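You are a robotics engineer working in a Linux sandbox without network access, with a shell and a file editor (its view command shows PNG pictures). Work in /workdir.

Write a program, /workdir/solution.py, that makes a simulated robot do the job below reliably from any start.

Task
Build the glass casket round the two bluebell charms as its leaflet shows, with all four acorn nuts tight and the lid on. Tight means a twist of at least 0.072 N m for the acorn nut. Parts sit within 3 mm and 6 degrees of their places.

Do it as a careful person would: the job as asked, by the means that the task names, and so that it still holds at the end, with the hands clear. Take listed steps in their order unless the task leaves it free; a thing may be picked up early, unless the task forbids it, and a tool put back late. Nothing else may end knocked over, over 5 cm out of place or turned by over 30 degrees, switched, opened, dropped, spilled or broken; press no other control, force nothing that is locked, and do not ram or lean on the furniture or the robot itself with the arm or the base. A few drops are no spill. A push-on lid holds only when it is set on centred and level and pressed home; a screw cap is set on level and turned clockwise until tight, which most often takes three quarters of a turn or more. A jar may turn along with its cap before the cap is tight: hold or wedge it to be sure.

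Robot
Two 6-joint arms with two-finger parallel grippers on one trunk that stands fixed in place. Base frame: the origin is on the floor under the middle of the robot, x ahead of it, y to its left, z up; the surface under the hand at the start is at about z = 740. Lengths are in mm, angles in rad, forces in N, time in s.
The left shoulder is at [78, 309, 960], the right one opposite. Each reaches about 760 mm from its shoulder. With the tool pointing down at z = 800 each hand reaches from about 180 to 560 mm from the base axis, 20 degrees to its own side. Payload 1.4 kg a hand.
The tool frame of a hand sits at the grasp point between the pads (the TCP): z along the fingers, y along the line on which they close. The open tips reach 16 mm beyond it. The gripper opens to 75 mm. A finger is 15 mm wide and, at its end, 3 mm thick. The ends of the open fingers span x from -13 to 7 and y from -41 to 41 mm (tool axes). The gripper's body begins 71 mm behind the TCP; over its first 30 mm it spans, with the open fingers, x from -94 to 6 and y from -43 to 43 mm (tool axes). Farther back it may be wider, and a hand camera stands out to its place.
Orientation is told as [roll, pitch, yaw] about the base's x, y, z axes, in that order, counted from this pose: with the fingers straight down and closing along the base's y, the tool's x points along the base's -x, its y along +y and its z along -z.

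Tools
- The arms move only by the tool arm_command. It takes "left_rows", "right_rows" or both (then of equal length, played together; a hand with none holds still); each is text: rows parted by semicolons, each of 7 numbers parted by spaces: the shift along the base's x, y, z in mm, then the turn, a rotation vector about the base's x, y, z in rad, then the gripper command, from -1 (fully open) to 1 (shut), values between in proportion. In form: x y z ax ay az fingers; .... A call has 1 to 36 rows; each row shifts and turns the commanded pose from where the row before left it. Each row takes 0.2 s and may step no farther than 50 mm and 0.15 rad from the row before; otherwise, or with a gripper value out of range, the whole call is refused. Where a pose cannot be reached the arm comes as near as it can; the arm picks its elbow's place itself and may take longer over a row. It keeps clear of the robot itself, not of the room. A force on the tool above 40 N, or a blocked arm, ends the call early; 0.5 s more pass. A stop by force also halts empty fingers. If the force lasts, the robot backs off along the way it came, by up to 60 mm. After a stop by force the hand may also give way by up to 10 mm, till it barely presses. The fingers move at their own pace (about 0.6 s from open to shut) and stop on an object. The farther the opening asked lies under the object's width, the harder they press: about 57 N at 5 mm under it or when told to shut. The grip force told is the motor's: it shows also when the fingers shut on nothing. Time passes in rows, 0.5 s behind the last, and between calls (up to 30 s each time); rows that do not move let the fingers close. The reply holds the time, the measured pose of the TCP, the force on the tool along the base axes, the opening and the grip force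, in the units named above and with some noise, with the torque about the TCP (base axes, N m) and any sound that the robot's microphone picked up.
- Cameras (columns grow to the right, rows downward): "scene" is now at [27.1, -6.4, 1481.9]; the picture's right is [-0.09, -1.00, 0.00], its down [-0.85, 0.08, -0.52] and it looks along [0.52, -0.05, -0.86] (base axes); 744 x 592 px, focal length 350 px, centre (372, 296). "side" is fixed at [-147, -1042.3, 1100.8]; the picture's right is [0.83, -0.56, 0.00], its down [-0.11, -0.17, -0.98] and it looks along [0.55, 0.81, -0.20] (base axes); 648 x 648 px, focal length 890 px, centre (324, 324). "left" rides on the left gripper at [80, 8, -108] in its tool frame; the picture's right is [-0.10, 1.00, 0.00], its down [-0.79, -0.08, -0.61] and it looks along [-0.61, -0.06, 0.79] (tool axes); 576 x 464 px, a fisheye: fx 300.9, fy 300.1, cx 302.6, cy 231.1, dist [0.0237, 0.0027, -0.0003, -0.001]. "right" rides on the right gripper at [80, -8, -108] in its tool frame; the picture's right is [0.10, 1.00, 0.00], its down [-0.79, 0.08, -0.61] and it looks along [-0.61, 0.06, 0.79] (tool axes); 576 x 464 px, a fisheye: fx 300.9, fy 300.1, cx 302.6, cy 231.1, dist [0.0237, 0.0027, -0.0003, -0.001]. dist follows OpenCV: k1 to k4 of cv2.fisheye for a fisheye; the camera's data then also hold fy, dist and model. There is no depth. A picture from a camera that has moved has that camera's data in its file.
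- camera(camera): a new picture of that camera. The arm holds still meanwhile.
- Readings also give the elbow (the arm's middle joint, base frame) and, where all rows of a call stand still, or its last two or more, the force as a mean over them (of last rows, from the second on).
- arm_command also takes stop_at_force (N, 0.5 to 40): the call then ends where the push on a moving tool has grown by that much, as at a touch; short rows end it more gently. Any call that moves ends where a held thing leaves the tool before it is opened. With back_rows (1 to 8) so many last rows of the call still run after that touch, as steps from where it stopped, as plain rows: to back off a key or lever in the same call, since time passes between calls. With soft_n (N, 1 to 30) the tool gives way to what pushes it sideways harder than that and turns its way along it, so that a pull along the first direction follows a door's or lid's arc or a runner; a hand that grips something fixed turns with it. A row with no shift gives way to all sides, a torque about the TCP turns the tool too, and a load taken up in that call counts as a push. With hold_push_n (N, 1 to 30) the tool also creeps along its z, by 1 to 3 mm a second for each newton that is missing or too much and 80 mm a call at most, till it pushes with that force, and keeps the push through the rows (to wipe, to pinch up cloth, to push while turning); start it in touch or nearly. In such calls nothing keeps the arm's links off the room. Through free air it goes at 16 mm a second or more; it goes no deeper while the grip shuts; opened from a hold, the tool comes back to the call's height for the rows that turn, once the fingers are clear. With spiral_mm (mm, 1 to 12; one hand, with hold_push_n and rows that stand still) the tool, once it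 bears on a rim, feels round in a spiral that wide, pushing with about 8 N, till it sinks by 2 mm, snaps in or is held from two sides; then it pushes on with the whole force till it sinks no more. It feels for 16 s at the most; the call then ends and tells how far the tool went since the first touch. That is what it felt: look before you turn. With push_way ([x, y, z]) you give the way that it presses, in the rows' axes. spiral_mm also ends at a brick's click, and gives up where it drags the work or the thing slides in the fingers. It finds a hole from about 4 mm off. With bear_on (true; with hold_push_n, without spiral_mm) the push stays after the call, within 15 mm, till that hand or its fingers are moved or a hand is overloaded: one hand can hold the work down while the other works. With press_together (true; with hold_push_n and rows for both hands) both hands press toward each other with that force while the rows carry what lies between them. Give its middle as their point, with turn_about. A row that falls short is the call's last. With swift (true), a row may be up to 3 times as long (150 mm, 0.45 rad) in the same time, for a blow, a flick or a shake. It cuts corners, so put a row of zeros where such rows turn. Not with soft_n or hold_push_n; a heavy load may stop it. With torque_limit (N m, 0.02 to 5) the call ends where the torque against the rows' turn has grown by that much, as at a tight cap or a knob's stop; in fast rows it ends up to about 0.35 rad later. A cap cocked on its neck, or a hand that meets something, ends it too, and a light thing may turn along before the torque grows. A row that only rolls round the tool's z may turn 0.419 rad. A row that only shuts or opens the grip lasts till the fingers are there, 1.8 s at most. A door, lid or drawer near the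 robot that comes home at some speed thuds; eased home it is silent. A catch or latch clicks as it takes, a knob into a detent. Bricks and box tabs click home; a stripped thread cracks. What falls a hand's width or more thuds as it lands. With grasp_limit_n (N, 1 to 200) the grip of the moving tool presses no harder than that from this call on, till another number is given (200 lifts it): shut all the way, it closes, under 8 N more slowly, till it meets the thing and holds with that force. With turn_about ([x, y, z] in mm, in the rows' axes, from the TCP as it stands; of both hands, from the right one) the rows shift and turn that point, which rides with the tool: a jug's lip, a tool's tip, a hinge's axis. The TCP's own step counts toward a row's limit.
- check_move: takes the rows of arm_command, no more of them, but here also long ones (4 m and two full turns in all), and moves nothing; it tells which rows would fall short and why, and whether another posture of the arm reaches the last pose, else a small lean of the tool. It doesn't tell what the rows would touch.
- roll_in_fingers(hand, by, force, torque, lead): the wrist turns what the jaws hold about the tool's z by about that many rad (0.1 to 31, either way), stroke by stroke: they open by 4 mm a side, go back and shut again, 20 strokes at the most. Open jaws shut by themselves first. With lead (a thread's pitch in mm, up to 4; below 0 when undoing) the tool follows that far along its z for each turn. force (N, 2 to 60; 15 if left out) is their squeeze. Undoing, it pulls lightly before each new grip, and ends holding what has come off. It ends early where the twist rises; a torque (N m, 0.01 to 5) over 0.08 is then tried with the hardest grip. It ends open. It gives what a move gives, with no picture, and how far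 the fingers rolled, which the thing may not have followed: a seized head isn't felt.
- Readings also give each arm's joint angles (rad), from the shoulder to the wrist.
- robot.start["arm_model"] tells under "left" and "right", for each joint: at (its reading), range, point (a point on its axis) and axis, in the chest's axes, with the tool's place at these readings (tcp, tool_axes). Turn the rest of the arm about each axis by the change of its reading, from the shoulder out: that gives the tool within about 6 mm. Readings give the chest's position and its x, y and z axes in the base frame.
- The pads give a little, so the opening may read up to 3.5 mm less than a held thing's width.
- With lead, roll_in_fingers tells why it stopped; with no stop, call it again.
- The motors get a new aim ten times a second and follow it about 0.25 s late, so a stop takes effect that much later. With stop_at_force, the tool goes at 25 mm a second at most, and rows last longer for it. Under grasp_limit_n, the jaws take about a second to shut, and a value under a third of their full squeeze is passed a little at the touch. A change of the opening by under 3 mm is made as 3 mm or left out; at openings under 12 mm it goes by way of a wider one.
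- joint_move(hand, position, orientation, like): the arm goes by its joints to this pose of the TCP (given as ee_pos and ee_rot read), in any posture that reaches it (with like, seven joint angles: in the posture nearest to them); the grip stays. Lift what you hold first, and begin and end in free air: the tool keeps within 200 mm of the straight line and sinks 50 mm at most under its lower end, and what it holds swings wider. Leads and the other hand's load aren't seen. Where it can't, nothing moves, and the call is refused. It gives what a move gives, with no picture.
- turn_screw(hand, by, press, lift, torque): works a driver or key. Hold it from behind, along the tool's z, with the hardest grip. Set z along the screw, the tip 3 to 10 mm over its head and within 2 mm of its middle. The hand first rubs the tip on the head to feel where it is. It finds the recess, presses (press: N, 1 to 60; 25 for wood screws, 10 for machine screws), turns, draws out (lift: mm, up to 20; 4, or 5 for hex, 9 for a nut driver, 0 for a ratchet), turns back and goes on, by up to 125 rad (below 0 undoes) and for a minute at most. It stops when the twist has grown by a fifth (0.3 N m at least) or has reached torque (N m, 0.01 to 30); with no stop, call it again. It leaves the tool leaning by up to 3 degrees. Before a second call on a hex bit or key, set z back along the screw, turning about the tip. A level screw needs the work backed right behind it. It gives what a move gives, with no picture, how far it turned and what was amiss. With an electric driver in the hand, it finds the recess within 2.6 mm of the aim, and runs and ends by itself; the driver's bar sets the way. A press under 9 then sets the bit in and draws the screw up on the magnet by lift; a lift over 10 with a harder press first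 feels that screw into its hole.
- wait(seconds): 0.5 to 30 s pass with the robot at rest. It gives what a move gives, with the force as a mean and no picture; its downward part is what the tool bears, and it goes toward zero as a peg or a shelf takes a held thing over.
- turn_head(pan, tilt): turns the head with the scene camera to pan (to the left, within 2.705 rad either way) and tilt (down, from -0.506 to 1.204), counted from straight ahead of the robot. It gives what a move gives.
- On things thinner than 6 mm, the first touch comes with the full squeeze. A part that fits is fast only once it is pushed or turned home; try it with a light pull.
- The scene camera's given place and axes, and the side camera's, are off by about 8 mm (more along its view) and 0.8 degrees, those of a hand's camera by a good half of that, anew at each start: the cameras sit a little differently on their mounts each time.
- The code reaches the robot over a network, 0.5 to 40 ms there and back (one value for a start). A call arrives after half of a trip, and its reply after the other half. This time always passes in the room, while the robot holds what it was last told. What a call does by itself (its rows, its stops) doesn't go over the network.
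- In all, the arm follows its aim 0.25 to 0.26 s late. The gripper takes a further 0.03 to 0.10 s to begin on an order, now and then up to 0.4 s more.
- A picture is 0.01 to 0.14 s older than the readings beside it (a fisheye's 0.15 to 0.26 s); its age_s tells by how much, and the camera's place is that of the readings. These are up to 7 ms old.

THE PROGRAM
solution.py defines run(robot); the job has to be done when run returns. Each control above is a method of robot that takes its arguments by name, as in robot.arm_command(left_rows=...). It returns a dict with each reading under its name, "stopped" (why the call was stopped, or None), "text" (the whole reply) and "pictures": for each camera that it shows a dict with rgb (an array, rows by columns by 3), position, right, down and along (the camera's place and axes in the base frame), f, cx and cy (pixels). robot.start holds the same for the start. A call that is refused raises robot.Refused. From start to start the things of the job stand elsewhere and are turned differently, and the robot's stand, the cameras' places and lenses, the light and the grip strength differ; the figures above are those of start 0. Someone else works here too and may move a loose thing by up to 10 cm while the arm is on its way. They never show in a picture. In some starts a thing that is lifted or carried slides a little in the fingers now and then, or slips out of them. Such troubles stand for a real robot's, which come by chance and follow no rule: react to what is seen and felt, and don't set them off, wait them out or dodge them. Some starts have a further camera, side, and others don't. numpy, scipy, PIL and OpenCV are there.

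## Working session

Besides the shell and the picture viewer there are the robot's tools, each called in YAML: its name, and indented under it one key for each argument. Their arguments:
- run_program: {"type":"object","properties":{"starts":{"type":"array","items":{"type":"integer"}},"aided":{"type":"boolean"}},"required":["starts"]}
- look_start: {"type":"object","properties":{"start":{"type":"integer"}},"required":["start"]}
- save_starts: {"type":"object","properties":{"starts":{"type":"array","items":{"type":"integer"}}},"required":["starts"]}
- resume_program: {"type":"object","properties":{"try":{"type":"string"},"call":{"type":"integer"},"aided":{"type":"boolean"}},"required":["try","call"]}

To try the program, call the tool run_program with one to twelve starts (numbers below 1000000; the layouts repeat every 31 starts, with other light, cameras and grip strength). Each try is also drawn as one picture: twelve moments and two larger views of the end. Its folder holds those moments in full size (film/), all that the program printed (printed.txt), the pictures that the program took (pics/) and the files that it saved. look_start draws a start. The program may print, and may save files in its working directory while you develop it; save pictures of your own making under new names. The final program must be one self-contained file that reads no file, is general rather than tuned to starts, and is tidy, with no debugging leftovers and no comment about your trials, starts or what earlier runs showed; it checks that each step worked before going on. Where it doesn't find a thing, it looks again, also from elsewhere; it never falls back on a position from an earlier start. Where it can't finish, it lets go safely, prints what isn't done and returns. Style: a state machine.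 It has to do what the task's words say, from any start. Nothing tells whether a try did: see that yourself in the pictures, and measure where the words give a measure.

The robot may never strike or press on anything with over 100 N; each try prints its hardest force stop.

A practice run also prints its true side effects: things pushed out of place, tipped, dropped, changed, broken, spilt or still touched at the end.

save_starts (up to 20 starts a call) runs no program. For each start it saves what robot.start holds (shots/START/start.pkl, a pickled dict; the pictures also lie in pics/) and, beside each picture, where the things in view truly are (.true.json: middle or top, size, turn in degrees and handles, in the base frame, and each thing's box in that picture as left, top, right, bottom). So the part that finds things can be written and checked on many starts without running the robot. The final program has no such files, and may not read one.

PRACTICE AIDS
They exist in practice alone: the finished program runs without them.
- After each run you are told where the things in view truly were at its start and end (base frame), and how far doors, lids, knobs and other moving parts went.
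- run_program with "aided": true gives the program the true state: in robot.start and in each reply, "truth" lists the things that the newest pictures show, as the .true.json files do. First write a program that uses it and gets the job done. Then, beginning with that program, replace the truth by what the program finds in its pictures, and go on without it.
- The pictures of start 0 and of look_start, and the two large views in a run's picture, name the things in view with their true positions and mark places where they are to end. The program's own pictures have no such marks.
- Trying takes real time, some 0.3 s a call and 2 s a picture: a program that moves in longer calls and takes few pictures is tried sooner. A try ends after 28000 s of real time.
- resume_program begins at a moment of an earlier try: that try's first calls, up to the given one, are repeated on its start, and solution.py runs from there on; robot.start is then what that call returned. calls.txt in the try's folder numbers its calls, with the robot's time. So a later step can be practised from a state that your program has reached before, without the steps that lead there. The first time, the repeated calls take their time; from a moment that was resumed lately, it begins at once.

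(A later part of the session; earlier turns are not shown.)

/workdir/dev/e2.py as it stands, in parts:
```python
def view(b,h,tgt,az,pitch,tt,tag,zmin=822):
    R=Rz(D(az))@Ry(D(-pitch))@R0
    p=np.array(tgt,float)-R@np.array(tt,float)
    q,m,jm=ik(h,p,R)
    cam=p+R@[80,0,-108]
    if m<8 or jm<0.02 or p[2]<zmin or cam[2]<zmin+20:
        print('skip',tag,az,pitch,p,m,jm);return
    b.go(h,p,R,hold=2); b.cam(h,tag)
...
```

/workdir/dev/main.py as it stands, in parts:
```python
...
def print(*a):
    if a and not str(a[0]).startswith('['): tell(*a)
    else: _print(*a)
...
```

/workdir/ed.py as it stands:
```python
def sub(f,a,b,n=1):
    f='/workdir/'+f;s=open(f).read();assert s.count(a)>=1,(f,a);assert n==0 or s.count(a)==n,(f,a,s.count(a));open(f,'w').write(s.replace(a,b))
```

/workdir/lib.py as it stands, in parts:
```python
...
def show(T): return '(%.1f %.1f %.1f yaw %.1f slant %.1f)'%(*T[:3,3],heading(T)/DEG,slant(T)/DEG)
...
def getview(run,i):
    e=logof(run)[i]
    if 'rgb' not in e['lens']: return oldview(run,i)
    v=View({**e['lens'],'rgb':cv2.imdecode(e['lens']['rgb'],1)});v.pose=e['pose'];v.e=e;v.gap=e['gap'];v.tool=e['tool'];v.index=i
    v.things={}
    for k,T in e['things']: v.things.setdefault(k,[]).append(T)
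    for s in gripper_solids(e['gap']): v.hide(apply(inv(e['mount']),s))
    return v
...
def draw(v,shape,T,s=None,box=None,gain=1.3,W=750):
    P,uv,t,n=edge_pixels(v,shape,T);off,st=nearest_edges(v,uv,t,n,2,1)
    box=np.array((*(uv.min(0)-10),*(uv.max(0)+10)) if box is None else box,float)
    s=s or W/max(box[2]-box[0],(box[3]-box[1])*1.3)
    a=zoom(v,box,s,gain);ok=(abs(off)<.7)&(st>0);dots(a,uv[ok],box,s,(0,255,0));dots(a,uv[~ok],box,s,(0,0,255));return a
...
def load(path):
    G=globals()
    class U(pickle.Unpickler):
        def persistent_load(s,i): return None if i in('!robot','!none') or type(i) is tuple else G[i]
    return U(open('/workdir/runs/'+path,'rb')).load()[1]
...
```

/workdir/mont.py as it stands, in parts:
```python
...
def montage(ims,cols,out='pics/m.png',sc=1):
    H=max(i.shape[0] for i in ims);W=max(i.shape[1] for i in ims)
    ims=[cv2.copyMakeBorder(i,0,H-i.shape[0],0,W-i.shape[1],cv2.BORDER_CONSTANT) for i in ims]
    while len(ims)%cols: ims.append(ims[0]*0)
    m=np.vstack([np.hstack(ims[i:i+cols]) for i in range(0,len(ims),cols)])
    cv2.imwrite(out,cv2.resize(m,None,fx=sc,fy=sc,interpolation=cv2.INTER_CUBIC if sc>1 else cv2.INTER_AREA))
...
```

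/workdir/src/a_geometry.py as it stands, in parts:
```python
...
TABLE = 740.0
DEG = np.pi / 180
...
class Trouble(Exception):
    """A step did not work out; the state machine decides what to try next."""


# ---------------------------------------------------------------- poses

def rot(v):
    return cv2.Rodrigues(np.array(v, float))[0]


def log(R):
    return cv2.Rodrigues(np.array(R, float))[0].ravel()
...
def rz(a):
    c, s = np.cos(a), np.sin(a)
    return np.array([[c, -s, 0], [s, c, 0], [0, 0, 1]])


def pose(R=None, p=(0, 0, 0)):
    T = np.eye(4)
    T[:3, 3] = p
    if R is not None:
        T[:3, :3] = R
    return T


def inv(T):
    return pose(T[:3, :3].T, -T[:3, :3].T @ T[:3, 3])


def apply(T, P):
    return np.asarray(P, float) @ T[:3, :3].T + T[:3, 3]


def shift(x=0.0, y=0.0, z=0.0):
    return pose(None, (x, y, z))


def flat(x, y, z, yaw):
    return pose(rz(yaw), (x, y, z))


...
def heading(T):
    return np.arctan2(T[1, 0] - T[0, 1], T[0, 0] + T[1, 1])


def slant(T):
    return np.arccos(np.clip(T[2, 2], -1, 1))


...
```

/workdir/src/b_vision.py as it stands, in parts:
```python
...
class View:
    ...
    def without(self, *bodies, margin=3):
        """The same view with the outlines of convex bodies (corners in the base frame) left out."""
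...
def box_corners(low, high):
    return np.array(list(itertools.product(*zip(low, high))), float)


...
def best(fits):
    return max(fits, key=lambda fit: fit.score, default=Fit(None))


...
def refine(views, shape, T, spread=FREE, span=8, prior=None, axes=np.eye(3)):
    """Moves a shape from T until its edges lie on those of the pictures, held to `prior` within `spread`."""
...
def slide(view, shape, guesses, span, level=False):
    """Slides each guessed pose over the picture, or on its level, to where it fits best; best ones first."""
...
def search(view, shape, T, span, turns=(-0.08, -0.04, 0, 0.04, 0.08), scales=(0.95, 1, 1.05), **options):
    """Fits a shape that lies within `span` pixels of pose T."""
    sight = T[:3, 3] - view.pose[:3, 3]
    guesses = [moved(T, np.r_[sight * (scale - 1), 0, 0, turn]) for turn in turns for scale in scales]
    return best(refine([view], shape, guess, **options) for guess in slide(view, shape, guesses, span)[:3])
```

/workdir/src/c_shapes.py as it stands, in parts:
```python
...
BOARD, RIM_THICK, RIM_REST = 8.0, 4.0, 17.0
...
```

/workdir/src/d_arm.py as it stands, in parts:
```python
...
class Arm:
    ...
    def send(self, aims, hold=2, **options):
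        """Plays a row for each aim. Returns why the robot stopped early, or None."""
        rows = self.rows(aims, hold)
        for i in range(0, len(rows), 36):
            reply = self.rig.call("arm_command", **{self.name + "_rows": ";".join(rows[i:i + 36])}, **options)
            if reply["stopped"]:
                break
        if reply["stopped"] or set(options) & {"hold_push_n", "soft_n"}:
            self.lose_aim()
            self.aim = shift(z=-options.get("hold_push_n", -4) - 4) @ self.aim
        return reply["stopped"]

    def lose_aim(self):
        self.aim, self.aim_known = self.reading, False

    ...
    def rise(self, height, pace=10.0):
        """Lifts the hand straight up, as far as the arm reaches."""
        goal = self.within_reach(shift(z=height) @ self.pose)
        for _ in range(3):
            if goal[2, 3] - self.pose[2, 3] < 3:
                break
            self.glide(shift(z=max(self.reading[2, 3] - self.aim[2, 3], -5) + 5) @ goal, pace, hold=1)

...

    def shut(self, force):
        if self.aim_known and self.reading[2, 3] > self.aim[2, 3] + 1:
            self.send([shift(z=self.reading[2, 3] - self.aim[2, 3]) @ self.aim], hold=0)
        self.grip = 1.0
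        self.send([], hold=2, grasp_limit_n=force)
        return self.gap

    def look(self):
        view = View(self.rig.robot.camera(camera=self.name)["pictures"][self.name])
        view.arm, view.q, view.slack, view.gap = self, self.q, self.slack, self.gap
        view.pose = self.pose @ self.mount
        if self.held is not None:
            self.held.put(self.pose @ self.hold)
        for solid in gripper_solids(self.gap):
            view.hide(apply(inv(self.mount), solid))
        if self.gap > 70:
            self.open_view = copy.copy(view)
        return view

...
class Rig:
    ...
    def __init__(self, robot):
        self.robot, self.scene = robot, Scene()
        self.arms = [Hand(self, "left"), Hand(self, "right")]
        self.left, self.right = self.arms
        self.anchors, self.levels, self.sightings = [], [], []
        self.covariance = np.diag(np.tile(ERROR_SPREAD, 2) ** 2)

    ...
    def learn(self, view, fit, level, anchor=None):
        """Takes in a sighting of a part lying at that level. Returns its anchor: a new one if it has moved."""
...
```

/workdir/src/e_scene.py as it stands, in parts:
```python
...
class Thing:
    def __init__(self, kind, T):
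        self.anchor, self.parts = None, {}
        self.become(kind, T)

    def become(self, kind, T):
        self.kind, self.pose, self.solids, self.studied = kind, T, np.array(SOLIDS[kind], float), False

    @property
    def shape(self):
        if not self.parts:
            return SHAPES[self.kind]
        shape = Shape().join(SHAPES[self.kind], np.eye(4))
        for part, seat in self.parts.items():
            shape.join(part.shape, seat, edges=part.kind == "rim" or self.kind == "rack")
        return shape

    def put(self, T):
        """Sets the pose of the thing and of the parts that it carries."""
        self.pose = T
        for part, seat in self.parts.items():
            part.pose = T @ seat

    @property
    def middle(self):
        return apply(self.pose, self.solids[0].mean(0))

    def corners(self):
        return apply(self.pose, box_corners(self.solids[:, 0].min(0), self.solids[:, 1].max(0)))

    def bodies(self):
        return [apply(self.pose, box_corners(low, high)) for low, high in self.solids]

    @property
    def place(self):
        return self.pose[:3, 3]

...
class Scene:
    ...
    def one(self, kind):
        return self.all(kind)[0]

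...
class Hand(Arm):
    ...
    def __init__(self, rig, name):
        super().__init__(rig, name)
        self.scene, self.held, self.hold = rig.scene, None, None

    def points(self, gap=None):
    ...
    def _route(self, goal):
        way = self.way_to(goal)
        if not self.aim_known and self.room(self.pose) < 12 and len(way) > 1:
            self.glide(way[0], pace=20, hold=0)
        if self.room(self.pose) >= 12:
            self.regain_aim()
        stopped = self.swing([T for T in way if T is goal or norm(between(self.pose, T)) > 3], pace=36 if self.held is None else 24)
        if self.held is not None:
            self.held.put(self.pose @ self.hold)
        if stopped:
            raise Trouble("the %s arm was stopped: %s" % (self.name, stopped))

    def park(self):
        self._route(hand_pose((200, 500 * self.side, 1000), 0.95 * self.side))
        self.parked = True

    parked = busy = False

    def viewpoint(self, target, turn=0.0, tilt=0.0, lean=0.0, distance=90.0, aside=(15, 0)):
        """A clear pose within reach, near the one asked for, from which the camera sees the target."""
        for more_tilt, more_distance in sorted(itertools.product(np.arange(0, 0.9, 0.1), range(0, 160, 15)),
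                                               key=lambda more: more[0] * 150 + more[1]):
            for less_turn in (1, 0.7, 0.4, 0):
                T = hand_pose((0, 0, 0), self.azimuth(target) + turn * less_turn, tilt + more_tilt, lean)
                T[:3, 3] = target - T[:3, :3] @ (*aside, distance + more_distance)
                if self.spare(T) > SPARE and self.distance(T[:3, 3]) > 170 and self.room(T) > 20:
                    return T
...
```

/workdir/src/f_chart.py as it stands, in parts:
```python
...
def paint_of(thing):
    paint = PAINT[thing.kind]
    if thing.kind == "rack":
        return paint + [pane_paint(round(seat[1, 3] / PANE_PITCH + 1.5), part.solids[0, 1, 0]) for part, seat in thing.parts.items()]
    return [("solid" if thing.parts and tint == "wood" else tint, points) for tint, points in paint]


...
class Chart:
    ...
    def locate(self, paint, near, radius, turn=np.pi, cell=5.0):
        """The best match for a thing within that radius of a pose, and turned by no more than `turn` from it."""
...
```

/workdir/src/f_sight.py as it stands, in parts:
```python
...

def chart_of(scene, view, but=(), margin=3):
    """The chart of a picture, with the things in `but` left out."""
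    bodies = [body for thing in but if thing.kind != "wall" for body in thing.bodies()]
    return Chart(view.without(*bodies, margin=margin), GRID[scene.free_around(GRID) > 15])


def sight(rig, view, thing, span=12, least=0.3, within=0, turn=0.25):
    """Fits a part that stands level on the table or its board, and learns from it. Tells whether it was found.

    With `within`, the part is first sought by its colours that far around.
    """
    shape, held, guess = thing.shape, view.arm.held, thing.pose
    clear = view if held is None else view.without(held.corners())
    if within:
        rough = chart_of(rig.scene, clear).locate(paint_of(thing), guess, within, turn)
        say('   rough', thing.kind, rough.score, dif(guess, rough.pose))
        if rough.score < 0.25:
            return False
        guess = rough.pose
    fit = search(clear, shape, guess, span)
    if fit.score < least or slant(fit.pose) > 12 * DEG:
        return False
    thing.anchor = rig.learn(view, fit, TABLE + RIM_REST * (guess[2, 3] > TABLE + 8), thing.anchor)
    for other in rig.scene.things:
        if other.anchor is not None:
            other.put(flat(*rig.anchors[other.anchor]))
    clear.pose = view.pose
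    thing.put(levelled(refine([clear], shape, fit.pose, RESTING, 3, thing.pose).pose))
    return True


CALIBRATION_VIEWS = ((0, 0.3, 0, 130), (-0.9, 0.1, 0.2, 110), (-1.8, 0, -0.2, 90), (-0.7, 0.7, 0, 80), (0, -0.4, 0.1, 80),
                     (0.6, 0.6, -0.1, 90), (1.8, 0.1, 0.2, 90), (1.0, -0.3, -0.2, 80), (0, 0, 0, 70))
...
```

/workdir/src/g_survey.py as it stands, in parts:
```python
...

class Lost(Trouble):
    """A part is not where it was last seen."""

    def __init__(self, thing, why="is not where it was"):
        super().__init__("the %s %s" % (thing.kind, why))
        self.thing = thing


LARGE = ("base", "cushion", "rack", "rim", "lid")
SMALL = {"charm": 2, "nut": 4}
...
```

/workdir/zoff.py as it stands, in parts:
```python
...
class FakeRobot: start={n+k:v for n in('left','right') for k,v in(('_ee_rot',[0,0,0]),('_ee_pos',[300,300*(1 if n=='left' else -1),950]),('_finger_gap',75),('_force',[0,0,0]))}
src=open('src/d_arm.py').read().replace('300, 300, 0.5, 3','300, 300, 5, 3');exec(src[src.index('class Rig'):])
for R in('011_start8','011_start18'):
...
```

View /workdir/pics/m.png

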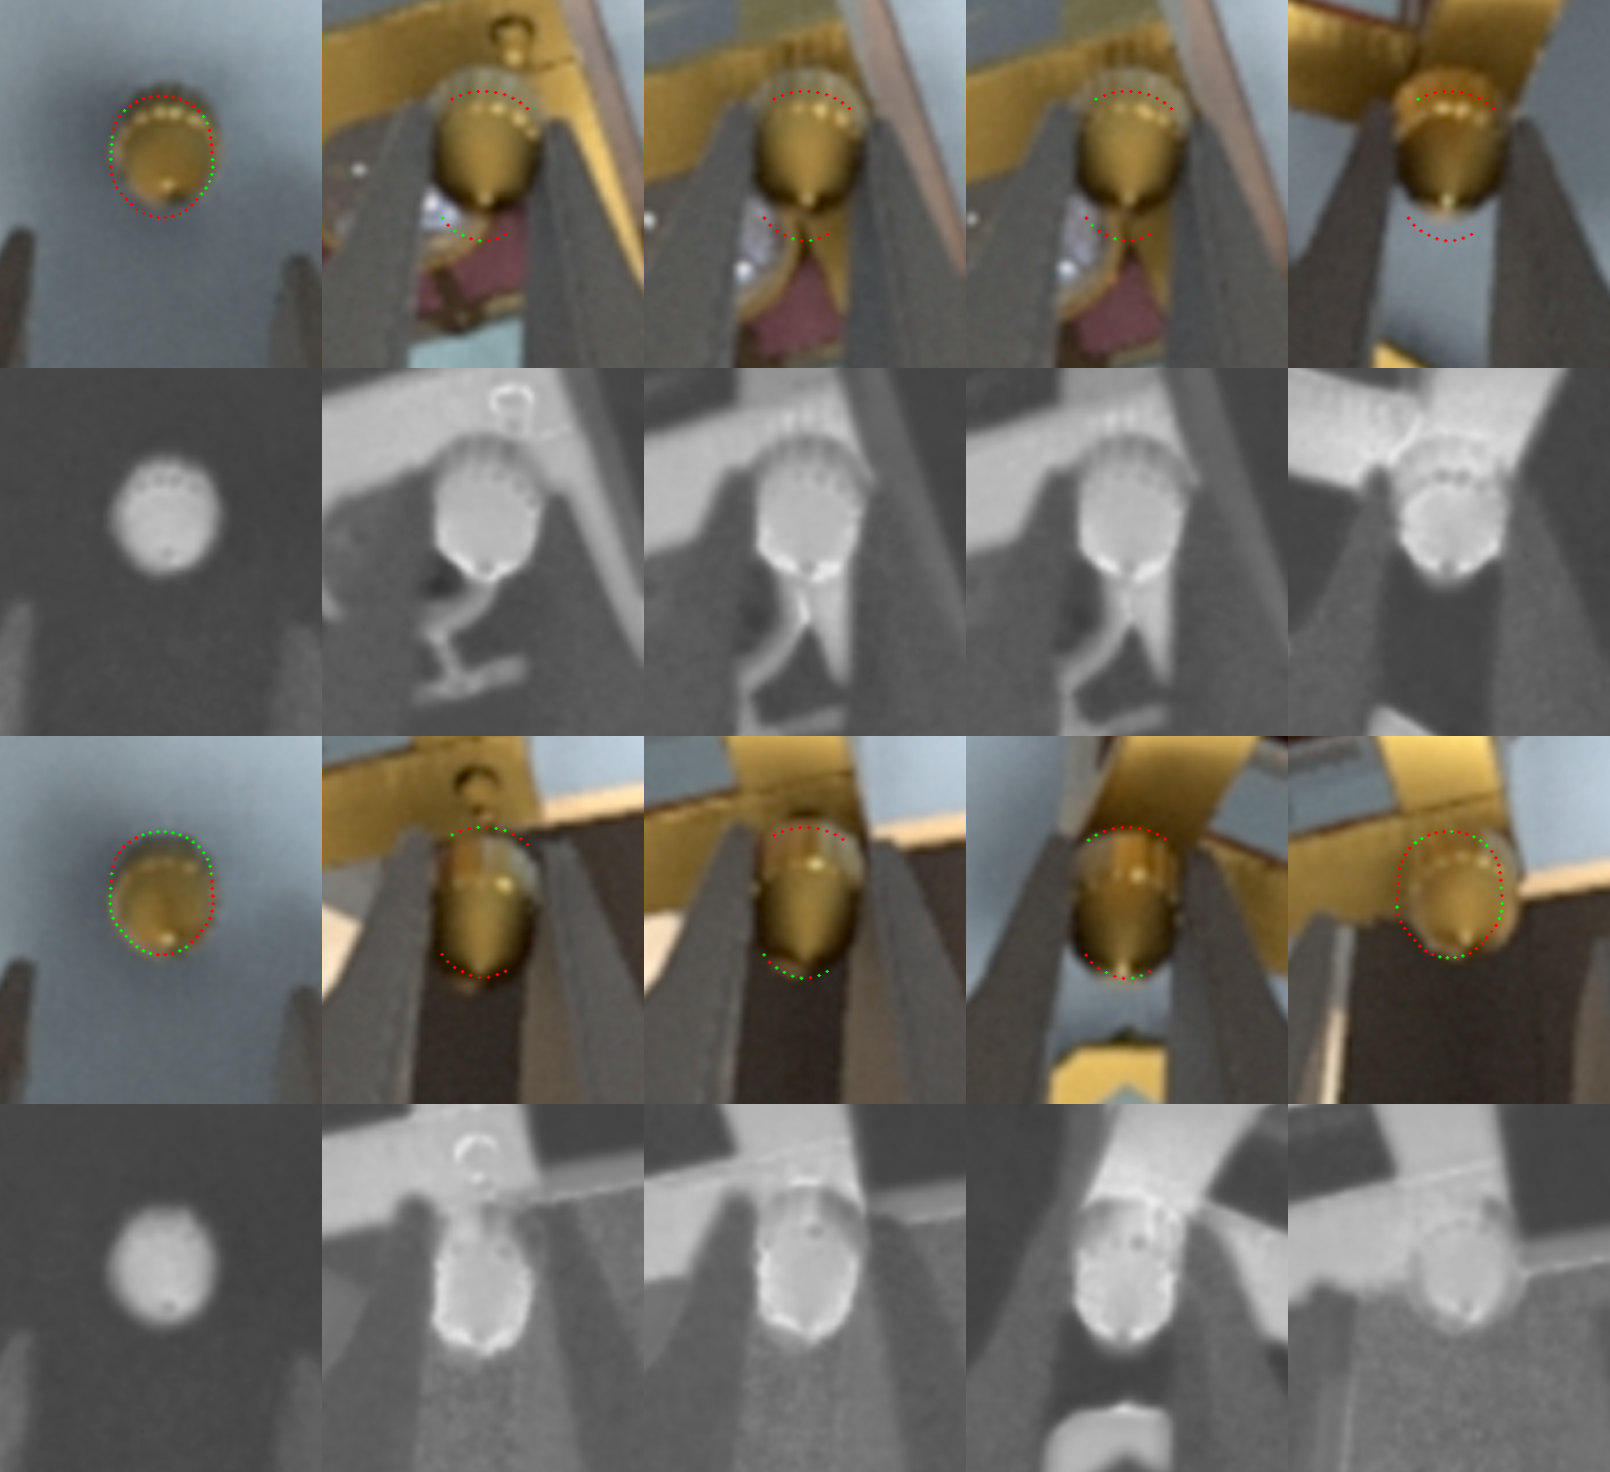

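```bash
cd /workdir; cp -r src src_031; python3 - <<'EOF'
from ed import sub
sub('src/a_geometry.py','''decides what to try next."""
''','''decides what to try next."""


class Lost(Trouble):
    """A part is not where it was last seen."""

    def __init__(self, thing, why="is not where it was"):
        super().__init__("the %s %s" % (thing.kind, why))
        self.thing = thing
''')
sub('src/g_survey.py','''class Lost(Trouble):
    """A part is not where it was last seen."""

    def __init__(self, thing, why="is not where it was"):
        super().__init__("the %s %s" % (thing.kind, why))
        self.thing = thing


''','')
# arm
sub('src/d_arm.py','''        if reply["stopped"] or set(options) & {"hold_push_n", "soft_n"}:
            self.lose_aim()
            self.aim = shift(z=-options.get("hold_push_n", -4) - 4) @ self.aim
        return reply["stopped"]
''','''        if reply["stopped"]:
            self.lose_aim()
        return reply["stopped"]
''')
sub('src/d_arm.py','''    def shut(self, force):
        if self.aim_known and self.reading[2, 3] > self.aim[2, 3] + 1:
            self.send([shift(z=self.reading[2, 3] - self.aim[2, 3]) @ self.aim], hold=0)
''','''    @property
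    def push(self):
        """How far the aim lies below the hand: some mm in free air, and about 1 more for each newton."""
        return self.reading[2, 3] - self.aim[2, 3]

    def relax(self, push=0.0):
        if self.aim_known and self.push > push + 1:
            self.send([shift(z=self.push - push) @ self.aim], hold=0)

    def shut(self, force):
''')
sub('src/d_arm.py',"max(self.reading[2, 3] - self.aim[2, 3], -5) + 5","max(self.push, -5) + 5")
sub('src/d_arm.py','''        if self.held is not None:
            self.held.put(self.pose @ self.hold)
        for solid''','''        for solid''')
sub('src/d_arm.py','''        self.anchors, self.levels, self.sightings = [], [], []
''','''        self.anchors, self.levels, self.sightings, self.calibrated = [], [], [], False
''')
sub('src/e_scene.py','''        self.scene, self.held, self.hold = rig.scene, None, None
''','''        self.scene, self.held, self.hold, self.least_gap = rig.scene, None, None, 0.0
        self.parked = self.busy = False

    def send(self, aims, hold=2, **options):
        stopped = super().send(aims, hold, **options)
        if self.held is not None:
            self.held.put(self.pose @ self.hold)
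            if self.gap < self.least_gap or "left the tool" in (stopped or ""):
                thing, self.held = self.held, None
                thing.put(flat(*thing.place[:2], TABLE, heading(thing.pose)))
                raise Lost(thing, "slipped out of the fingers")
        return stopped
''')
sub('src/e_scene.py','''    parked = busy = False

''','')
sub('src/e_scene.py','''        if self.held is not None:
            self.held.put(self.pose @ self.hold)
        if stopped:
''','''        if stopped:
''')
sub('src/e_scene.py','''        self.anchor, self.parts = None, {}
''','''        self.anchor, self.parts, self.views, self.misses = None, {}, [], 0
''')
sub('src/e_scene.py','''    def bodies(self):
        return [apply(self.pose, box_corners(low, high)) for low, high in self.solids]
''','''    def bodies(self, first=0):
        return [apply(self.pose, box_corners(low, high)) for low, high in self.solids[first:]]
''')
# sight
sub('src/f_sight.py','''def chart_of(scene, view, but=(), margin=3):
    """The chart of a picture, with the things in `but` left out."""
    bodies = [body for thing in but if thing.kind != "wall" for body in thing.bodies()]
''','''PLATES = ("base", "cushion", "rack", "rim board", "nut board")


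def rest_level(T):
    return TABLE + RIM_REST * (T[2, 3] > TABLE + 8)


def rests(kind, T):
    """Whether a large part at that pose stands level on the table, or the rim on its board."""
    return slant(T) < 3 * DEG and abs(T[2, 3] - (rest_level(T) if kind == "rim" else TABLE)) < 6


def chart_of(scene, view, but=(), margin=3, plates=False):
    """The chart of a picture, with the things in `but` left out, or all of them but their flat tops."""
    bodies = [body for thing in but if thing.kind != "wall" for body in thing.bodies(plates and thing.kind in PLATES)]
''')
sub('src/f_sight.py','''    if fit.score < least or slant(fit.pose) > 12 * DEG:
        return False
    thing.anchor = rig.learn(view, fit, TABLE + RIM_REST * (guess[2, 3] > TABLE + 8), thing.anchor)
''','''    if fit.score < least or slant(fit.pose) > 12 * DEG or rig.calibrated and not rests(thing.kind, fit.pose):
        return False
    thing.anchor = rig.learn(view, fit, rest_level(guess), thing.anchor)
''')
sub('src/f_sight.py','''CALIBRATION_VIEWS =''','''def register(view, thing, span=8):
    """Takes the camera's pose from a large part in the picture, however that stands. Tells how far it had been off."""
    held = view.arm.held
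    fit = search(view if held is None else view.without(held.corners()), thing.shape, thing.pose, span)
    if fit.score < 0.25:
        raise Lost(thing)
    view.pose = thing.pose @ inv(fit.pose) @ view.pose
    return fit.pose


def fit_fallen(scene, view, thing, place):
    """A large part near that place, level or leaning on other things."""
    chart, tilts = chart_of(scene, view), np.arange(-36, 37, 12) * DEG
    rough = [chart.locate(paint_of(thing), flat(*place[:2], TABLE + z, 0), 110, np.pi / 2) for z in range(0, 61, 12)]
    starts = [fit.pose @ shift(z=6) @ pose(rz(turn) @ rot((a, b, 0))) @ shift(z=-6) for fit in sorted(rough, key=lambda fit: -fit.score)[:3]
              for a, b, turn in itertools.product(tilts, tilts, (-0.12, 0, 0.12))]
    fits = [refine([view], thing.shape, T) for T in slide(view, thing.shape, starts, 22)[:25]]
    return best(fit for fit in fits if fit.pose[2, 3] > TABLE - 6 and fit.count > 50)


CALIBRATION_VIEWS =''')
EOF
cat > t.py <<'EOF'
from lib import *
def say(*a):pass
ims=[]
for run,i,ck in(('031_start6',145,'ck_0145_recover.pkl'),):
    v=getview(run,i);w=load(run+'/'+ck)[0];t=w.scene.one('cushion');t0=time.time()
    f=fit_fallen(w.scene,v,t,np.array([383,45,0]));print(time.time()-t0,f.score,f.pose is not None and show(f.pose),[t for t in v.e['truth'] if 'cush' in t['name']])
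    ims.append(draw(v,t.shape,f.pose,box=(0,0,576,464),s=1.5))
montage(ims,2)
EOF
export OMP_NUM_THREADS=1; python3 t.py
```

```text
0.58982253074646 0.0 False [{'name': 'velvet cushion', 'centre': [390.0, 43.0, 783.0], 'size': [98.0, 58.0, 12.0], 'yaw': -56.0, 'tilt': 59, 'foot_top_z': [755.0, 811.0]}]Traceback (most recent call last):
  File "/workdir/t.py", line 7, in <module>
    ims.append(draw(v,t.shape,f.pose,box=(0,0,576,464),s=1.5))
               ~~~~^^^^^^^^^^^^^^^^^^^^^^^^^^^^^^^^^^^^^^^^^^
  File "/workdir/lib.py", line 46, in draw
    P,uv,t,n=edge_pixels(v,shape,T);off,st=nearest_edges(v,uv,t,n,2,1)
             ~~~~~~~~~~~^^^^^^^^^^^
  File "/workdir/src/b_vision.py", line 200, in edge_pixels
    points, tangents = shape.edges(apply(inv(T), view.pose[:3, 3]))
                                         ~~~^^^
  File "/workdir/src/a_geometry.py", line 65, in inv
    return pose(T[:3, :3].T, -T[:3, :3].T @ T[:3, 3])
                ~^^^^^^^^
TypeError: 'NoneType' object is not subscriptable
```

View /workdir/pics/m.png

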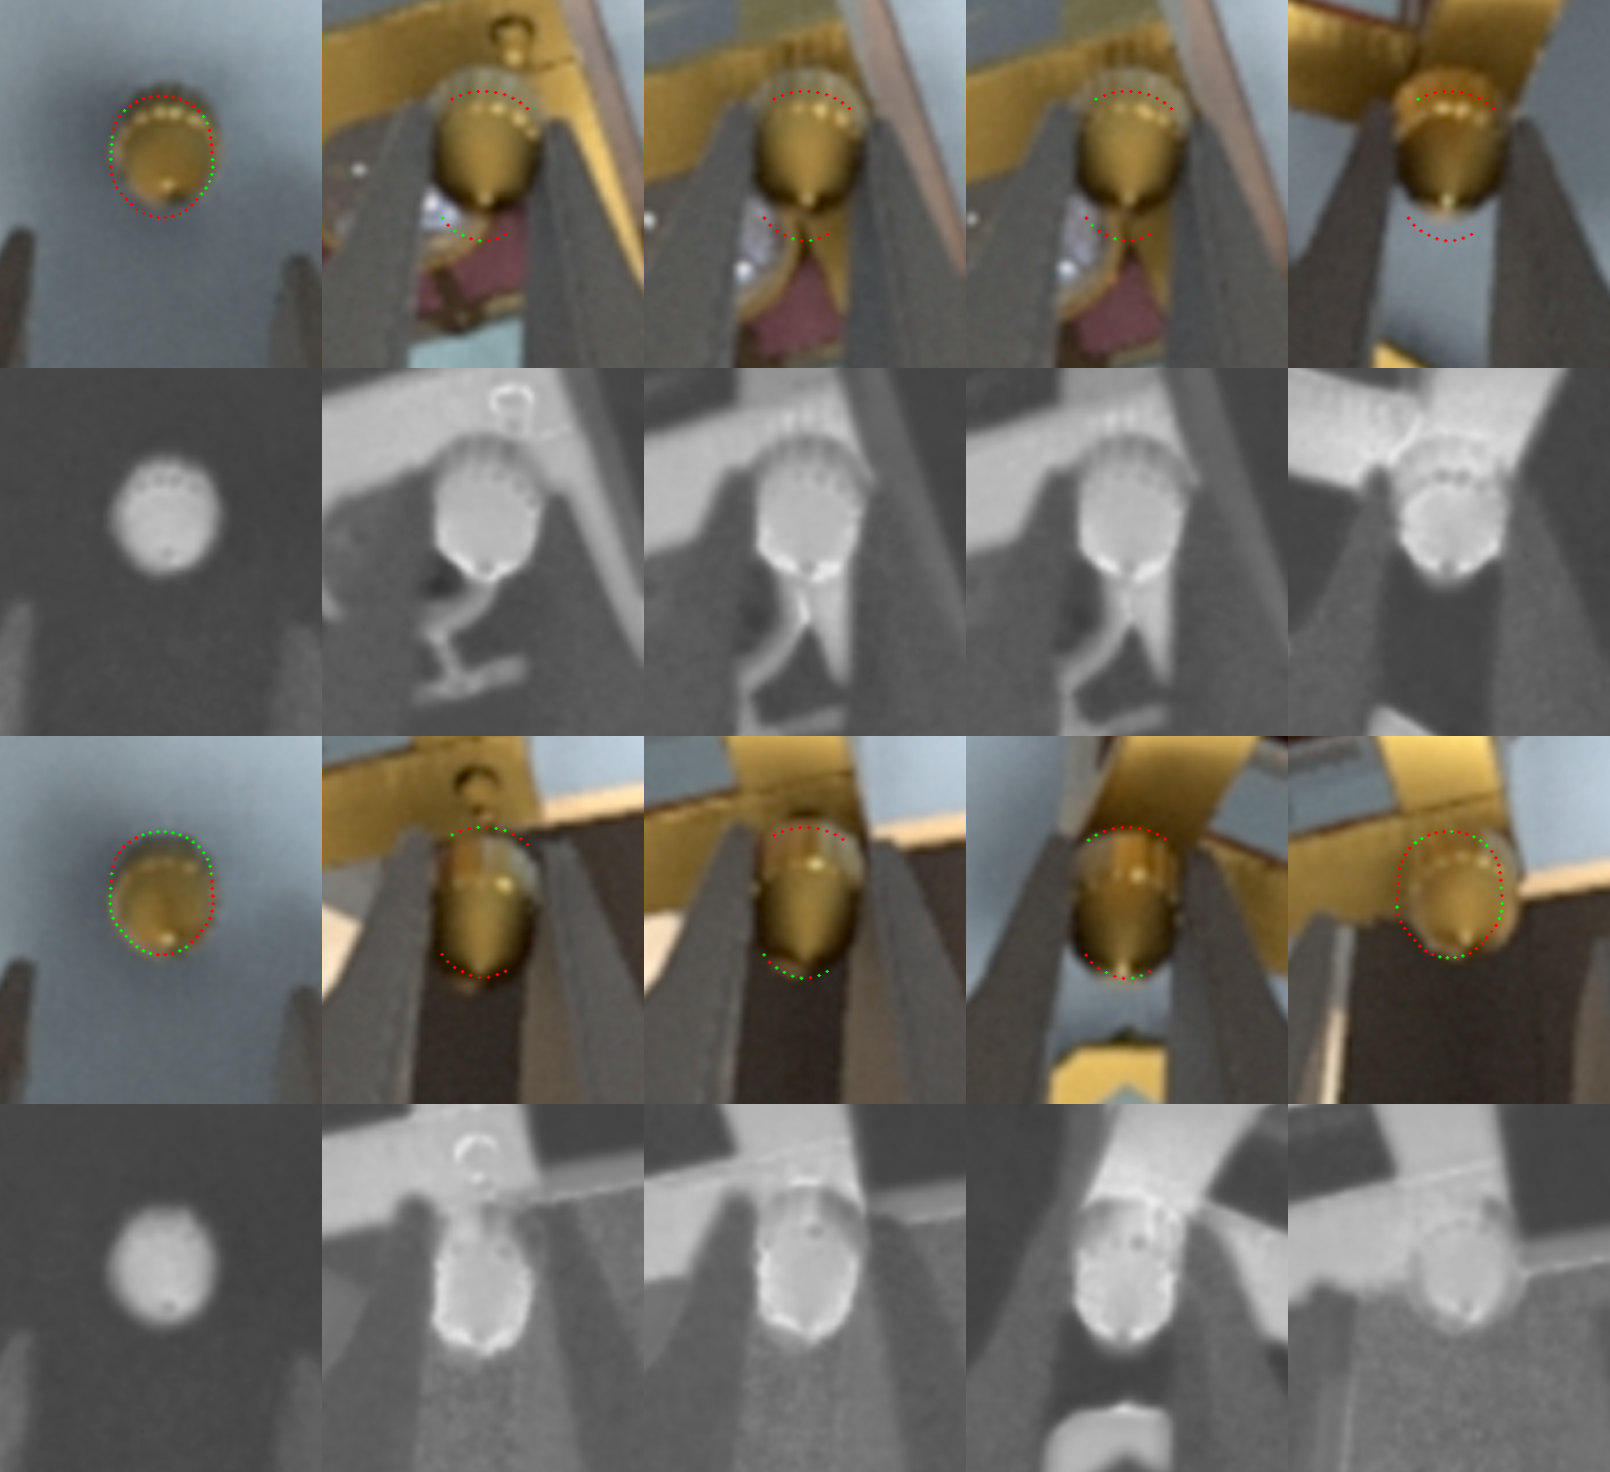

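```bash
cd /workdir; wc -l src/*.py dev/*.py *.py
```

```text
   180 src/a_geometry.py
   305 src/b_vision.py
   180 src/c_shapes.py
   282 src/d_arm.py
   253 src/e_scene.py
   176 src/f_chart.py
    95 src/f_sight.py
   103 src/f_small.py
   193 src/g_handling.py
   181 src/g_survey.py
   253 src/h_worker.py
   167 src/i_reach.py
   198 src/j_nuts.py
   255 src/k_builder.py
    79 dev/base0.py
    88 dev/dbg.py
    19 dev/e1.py
    47 dev/e2.py
    37 dev/e3.py
    13 dev/e4.py
    32 dev/e5.py
    17 dev/e6.py
    26 dev/e7.py
     4 dev/e8.py
   118 dev/fit0.py
    16 dev/main.py
    44 dev/vis0.py
    33 dev/x1.py
    15 dev/x10.py
    23 dev/x11.py
    27 dev/x12.py
    23 dev/x13.py
     7 dev/x14.py
    24 dev/x2.py
    28 dev/x3.py
    27 dev/x4.py
     8 dev/x5.py
    13 dev/x6.py
    23 dev/x7.py
    20 dev/x8.py
    26 dev/x9.py
    15 an4.py
    19 an5.py
    13 build.py
    68 bund.py
    22 cal1.py
    38 cal2.py
    25 cal3.py
    10 cmp.py
    10 crop.py
    55 dry.py
     2 ed.py
    33 g_base.py
    64 g_fing.py
    53 g_rest.py
    21 kin.py
    35 layouts.py
    70 lib.py
    15 lst.py
    16 mklay.py
    14 mont.py
    10 show.py
  2878 solution.py
    33 sv.py
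     8 t.py
    17 t2.py
    15 t3.py
    13 t4.py
     8 t5.py
    10 t6.py
    17 zoff.py
  7265 total
```

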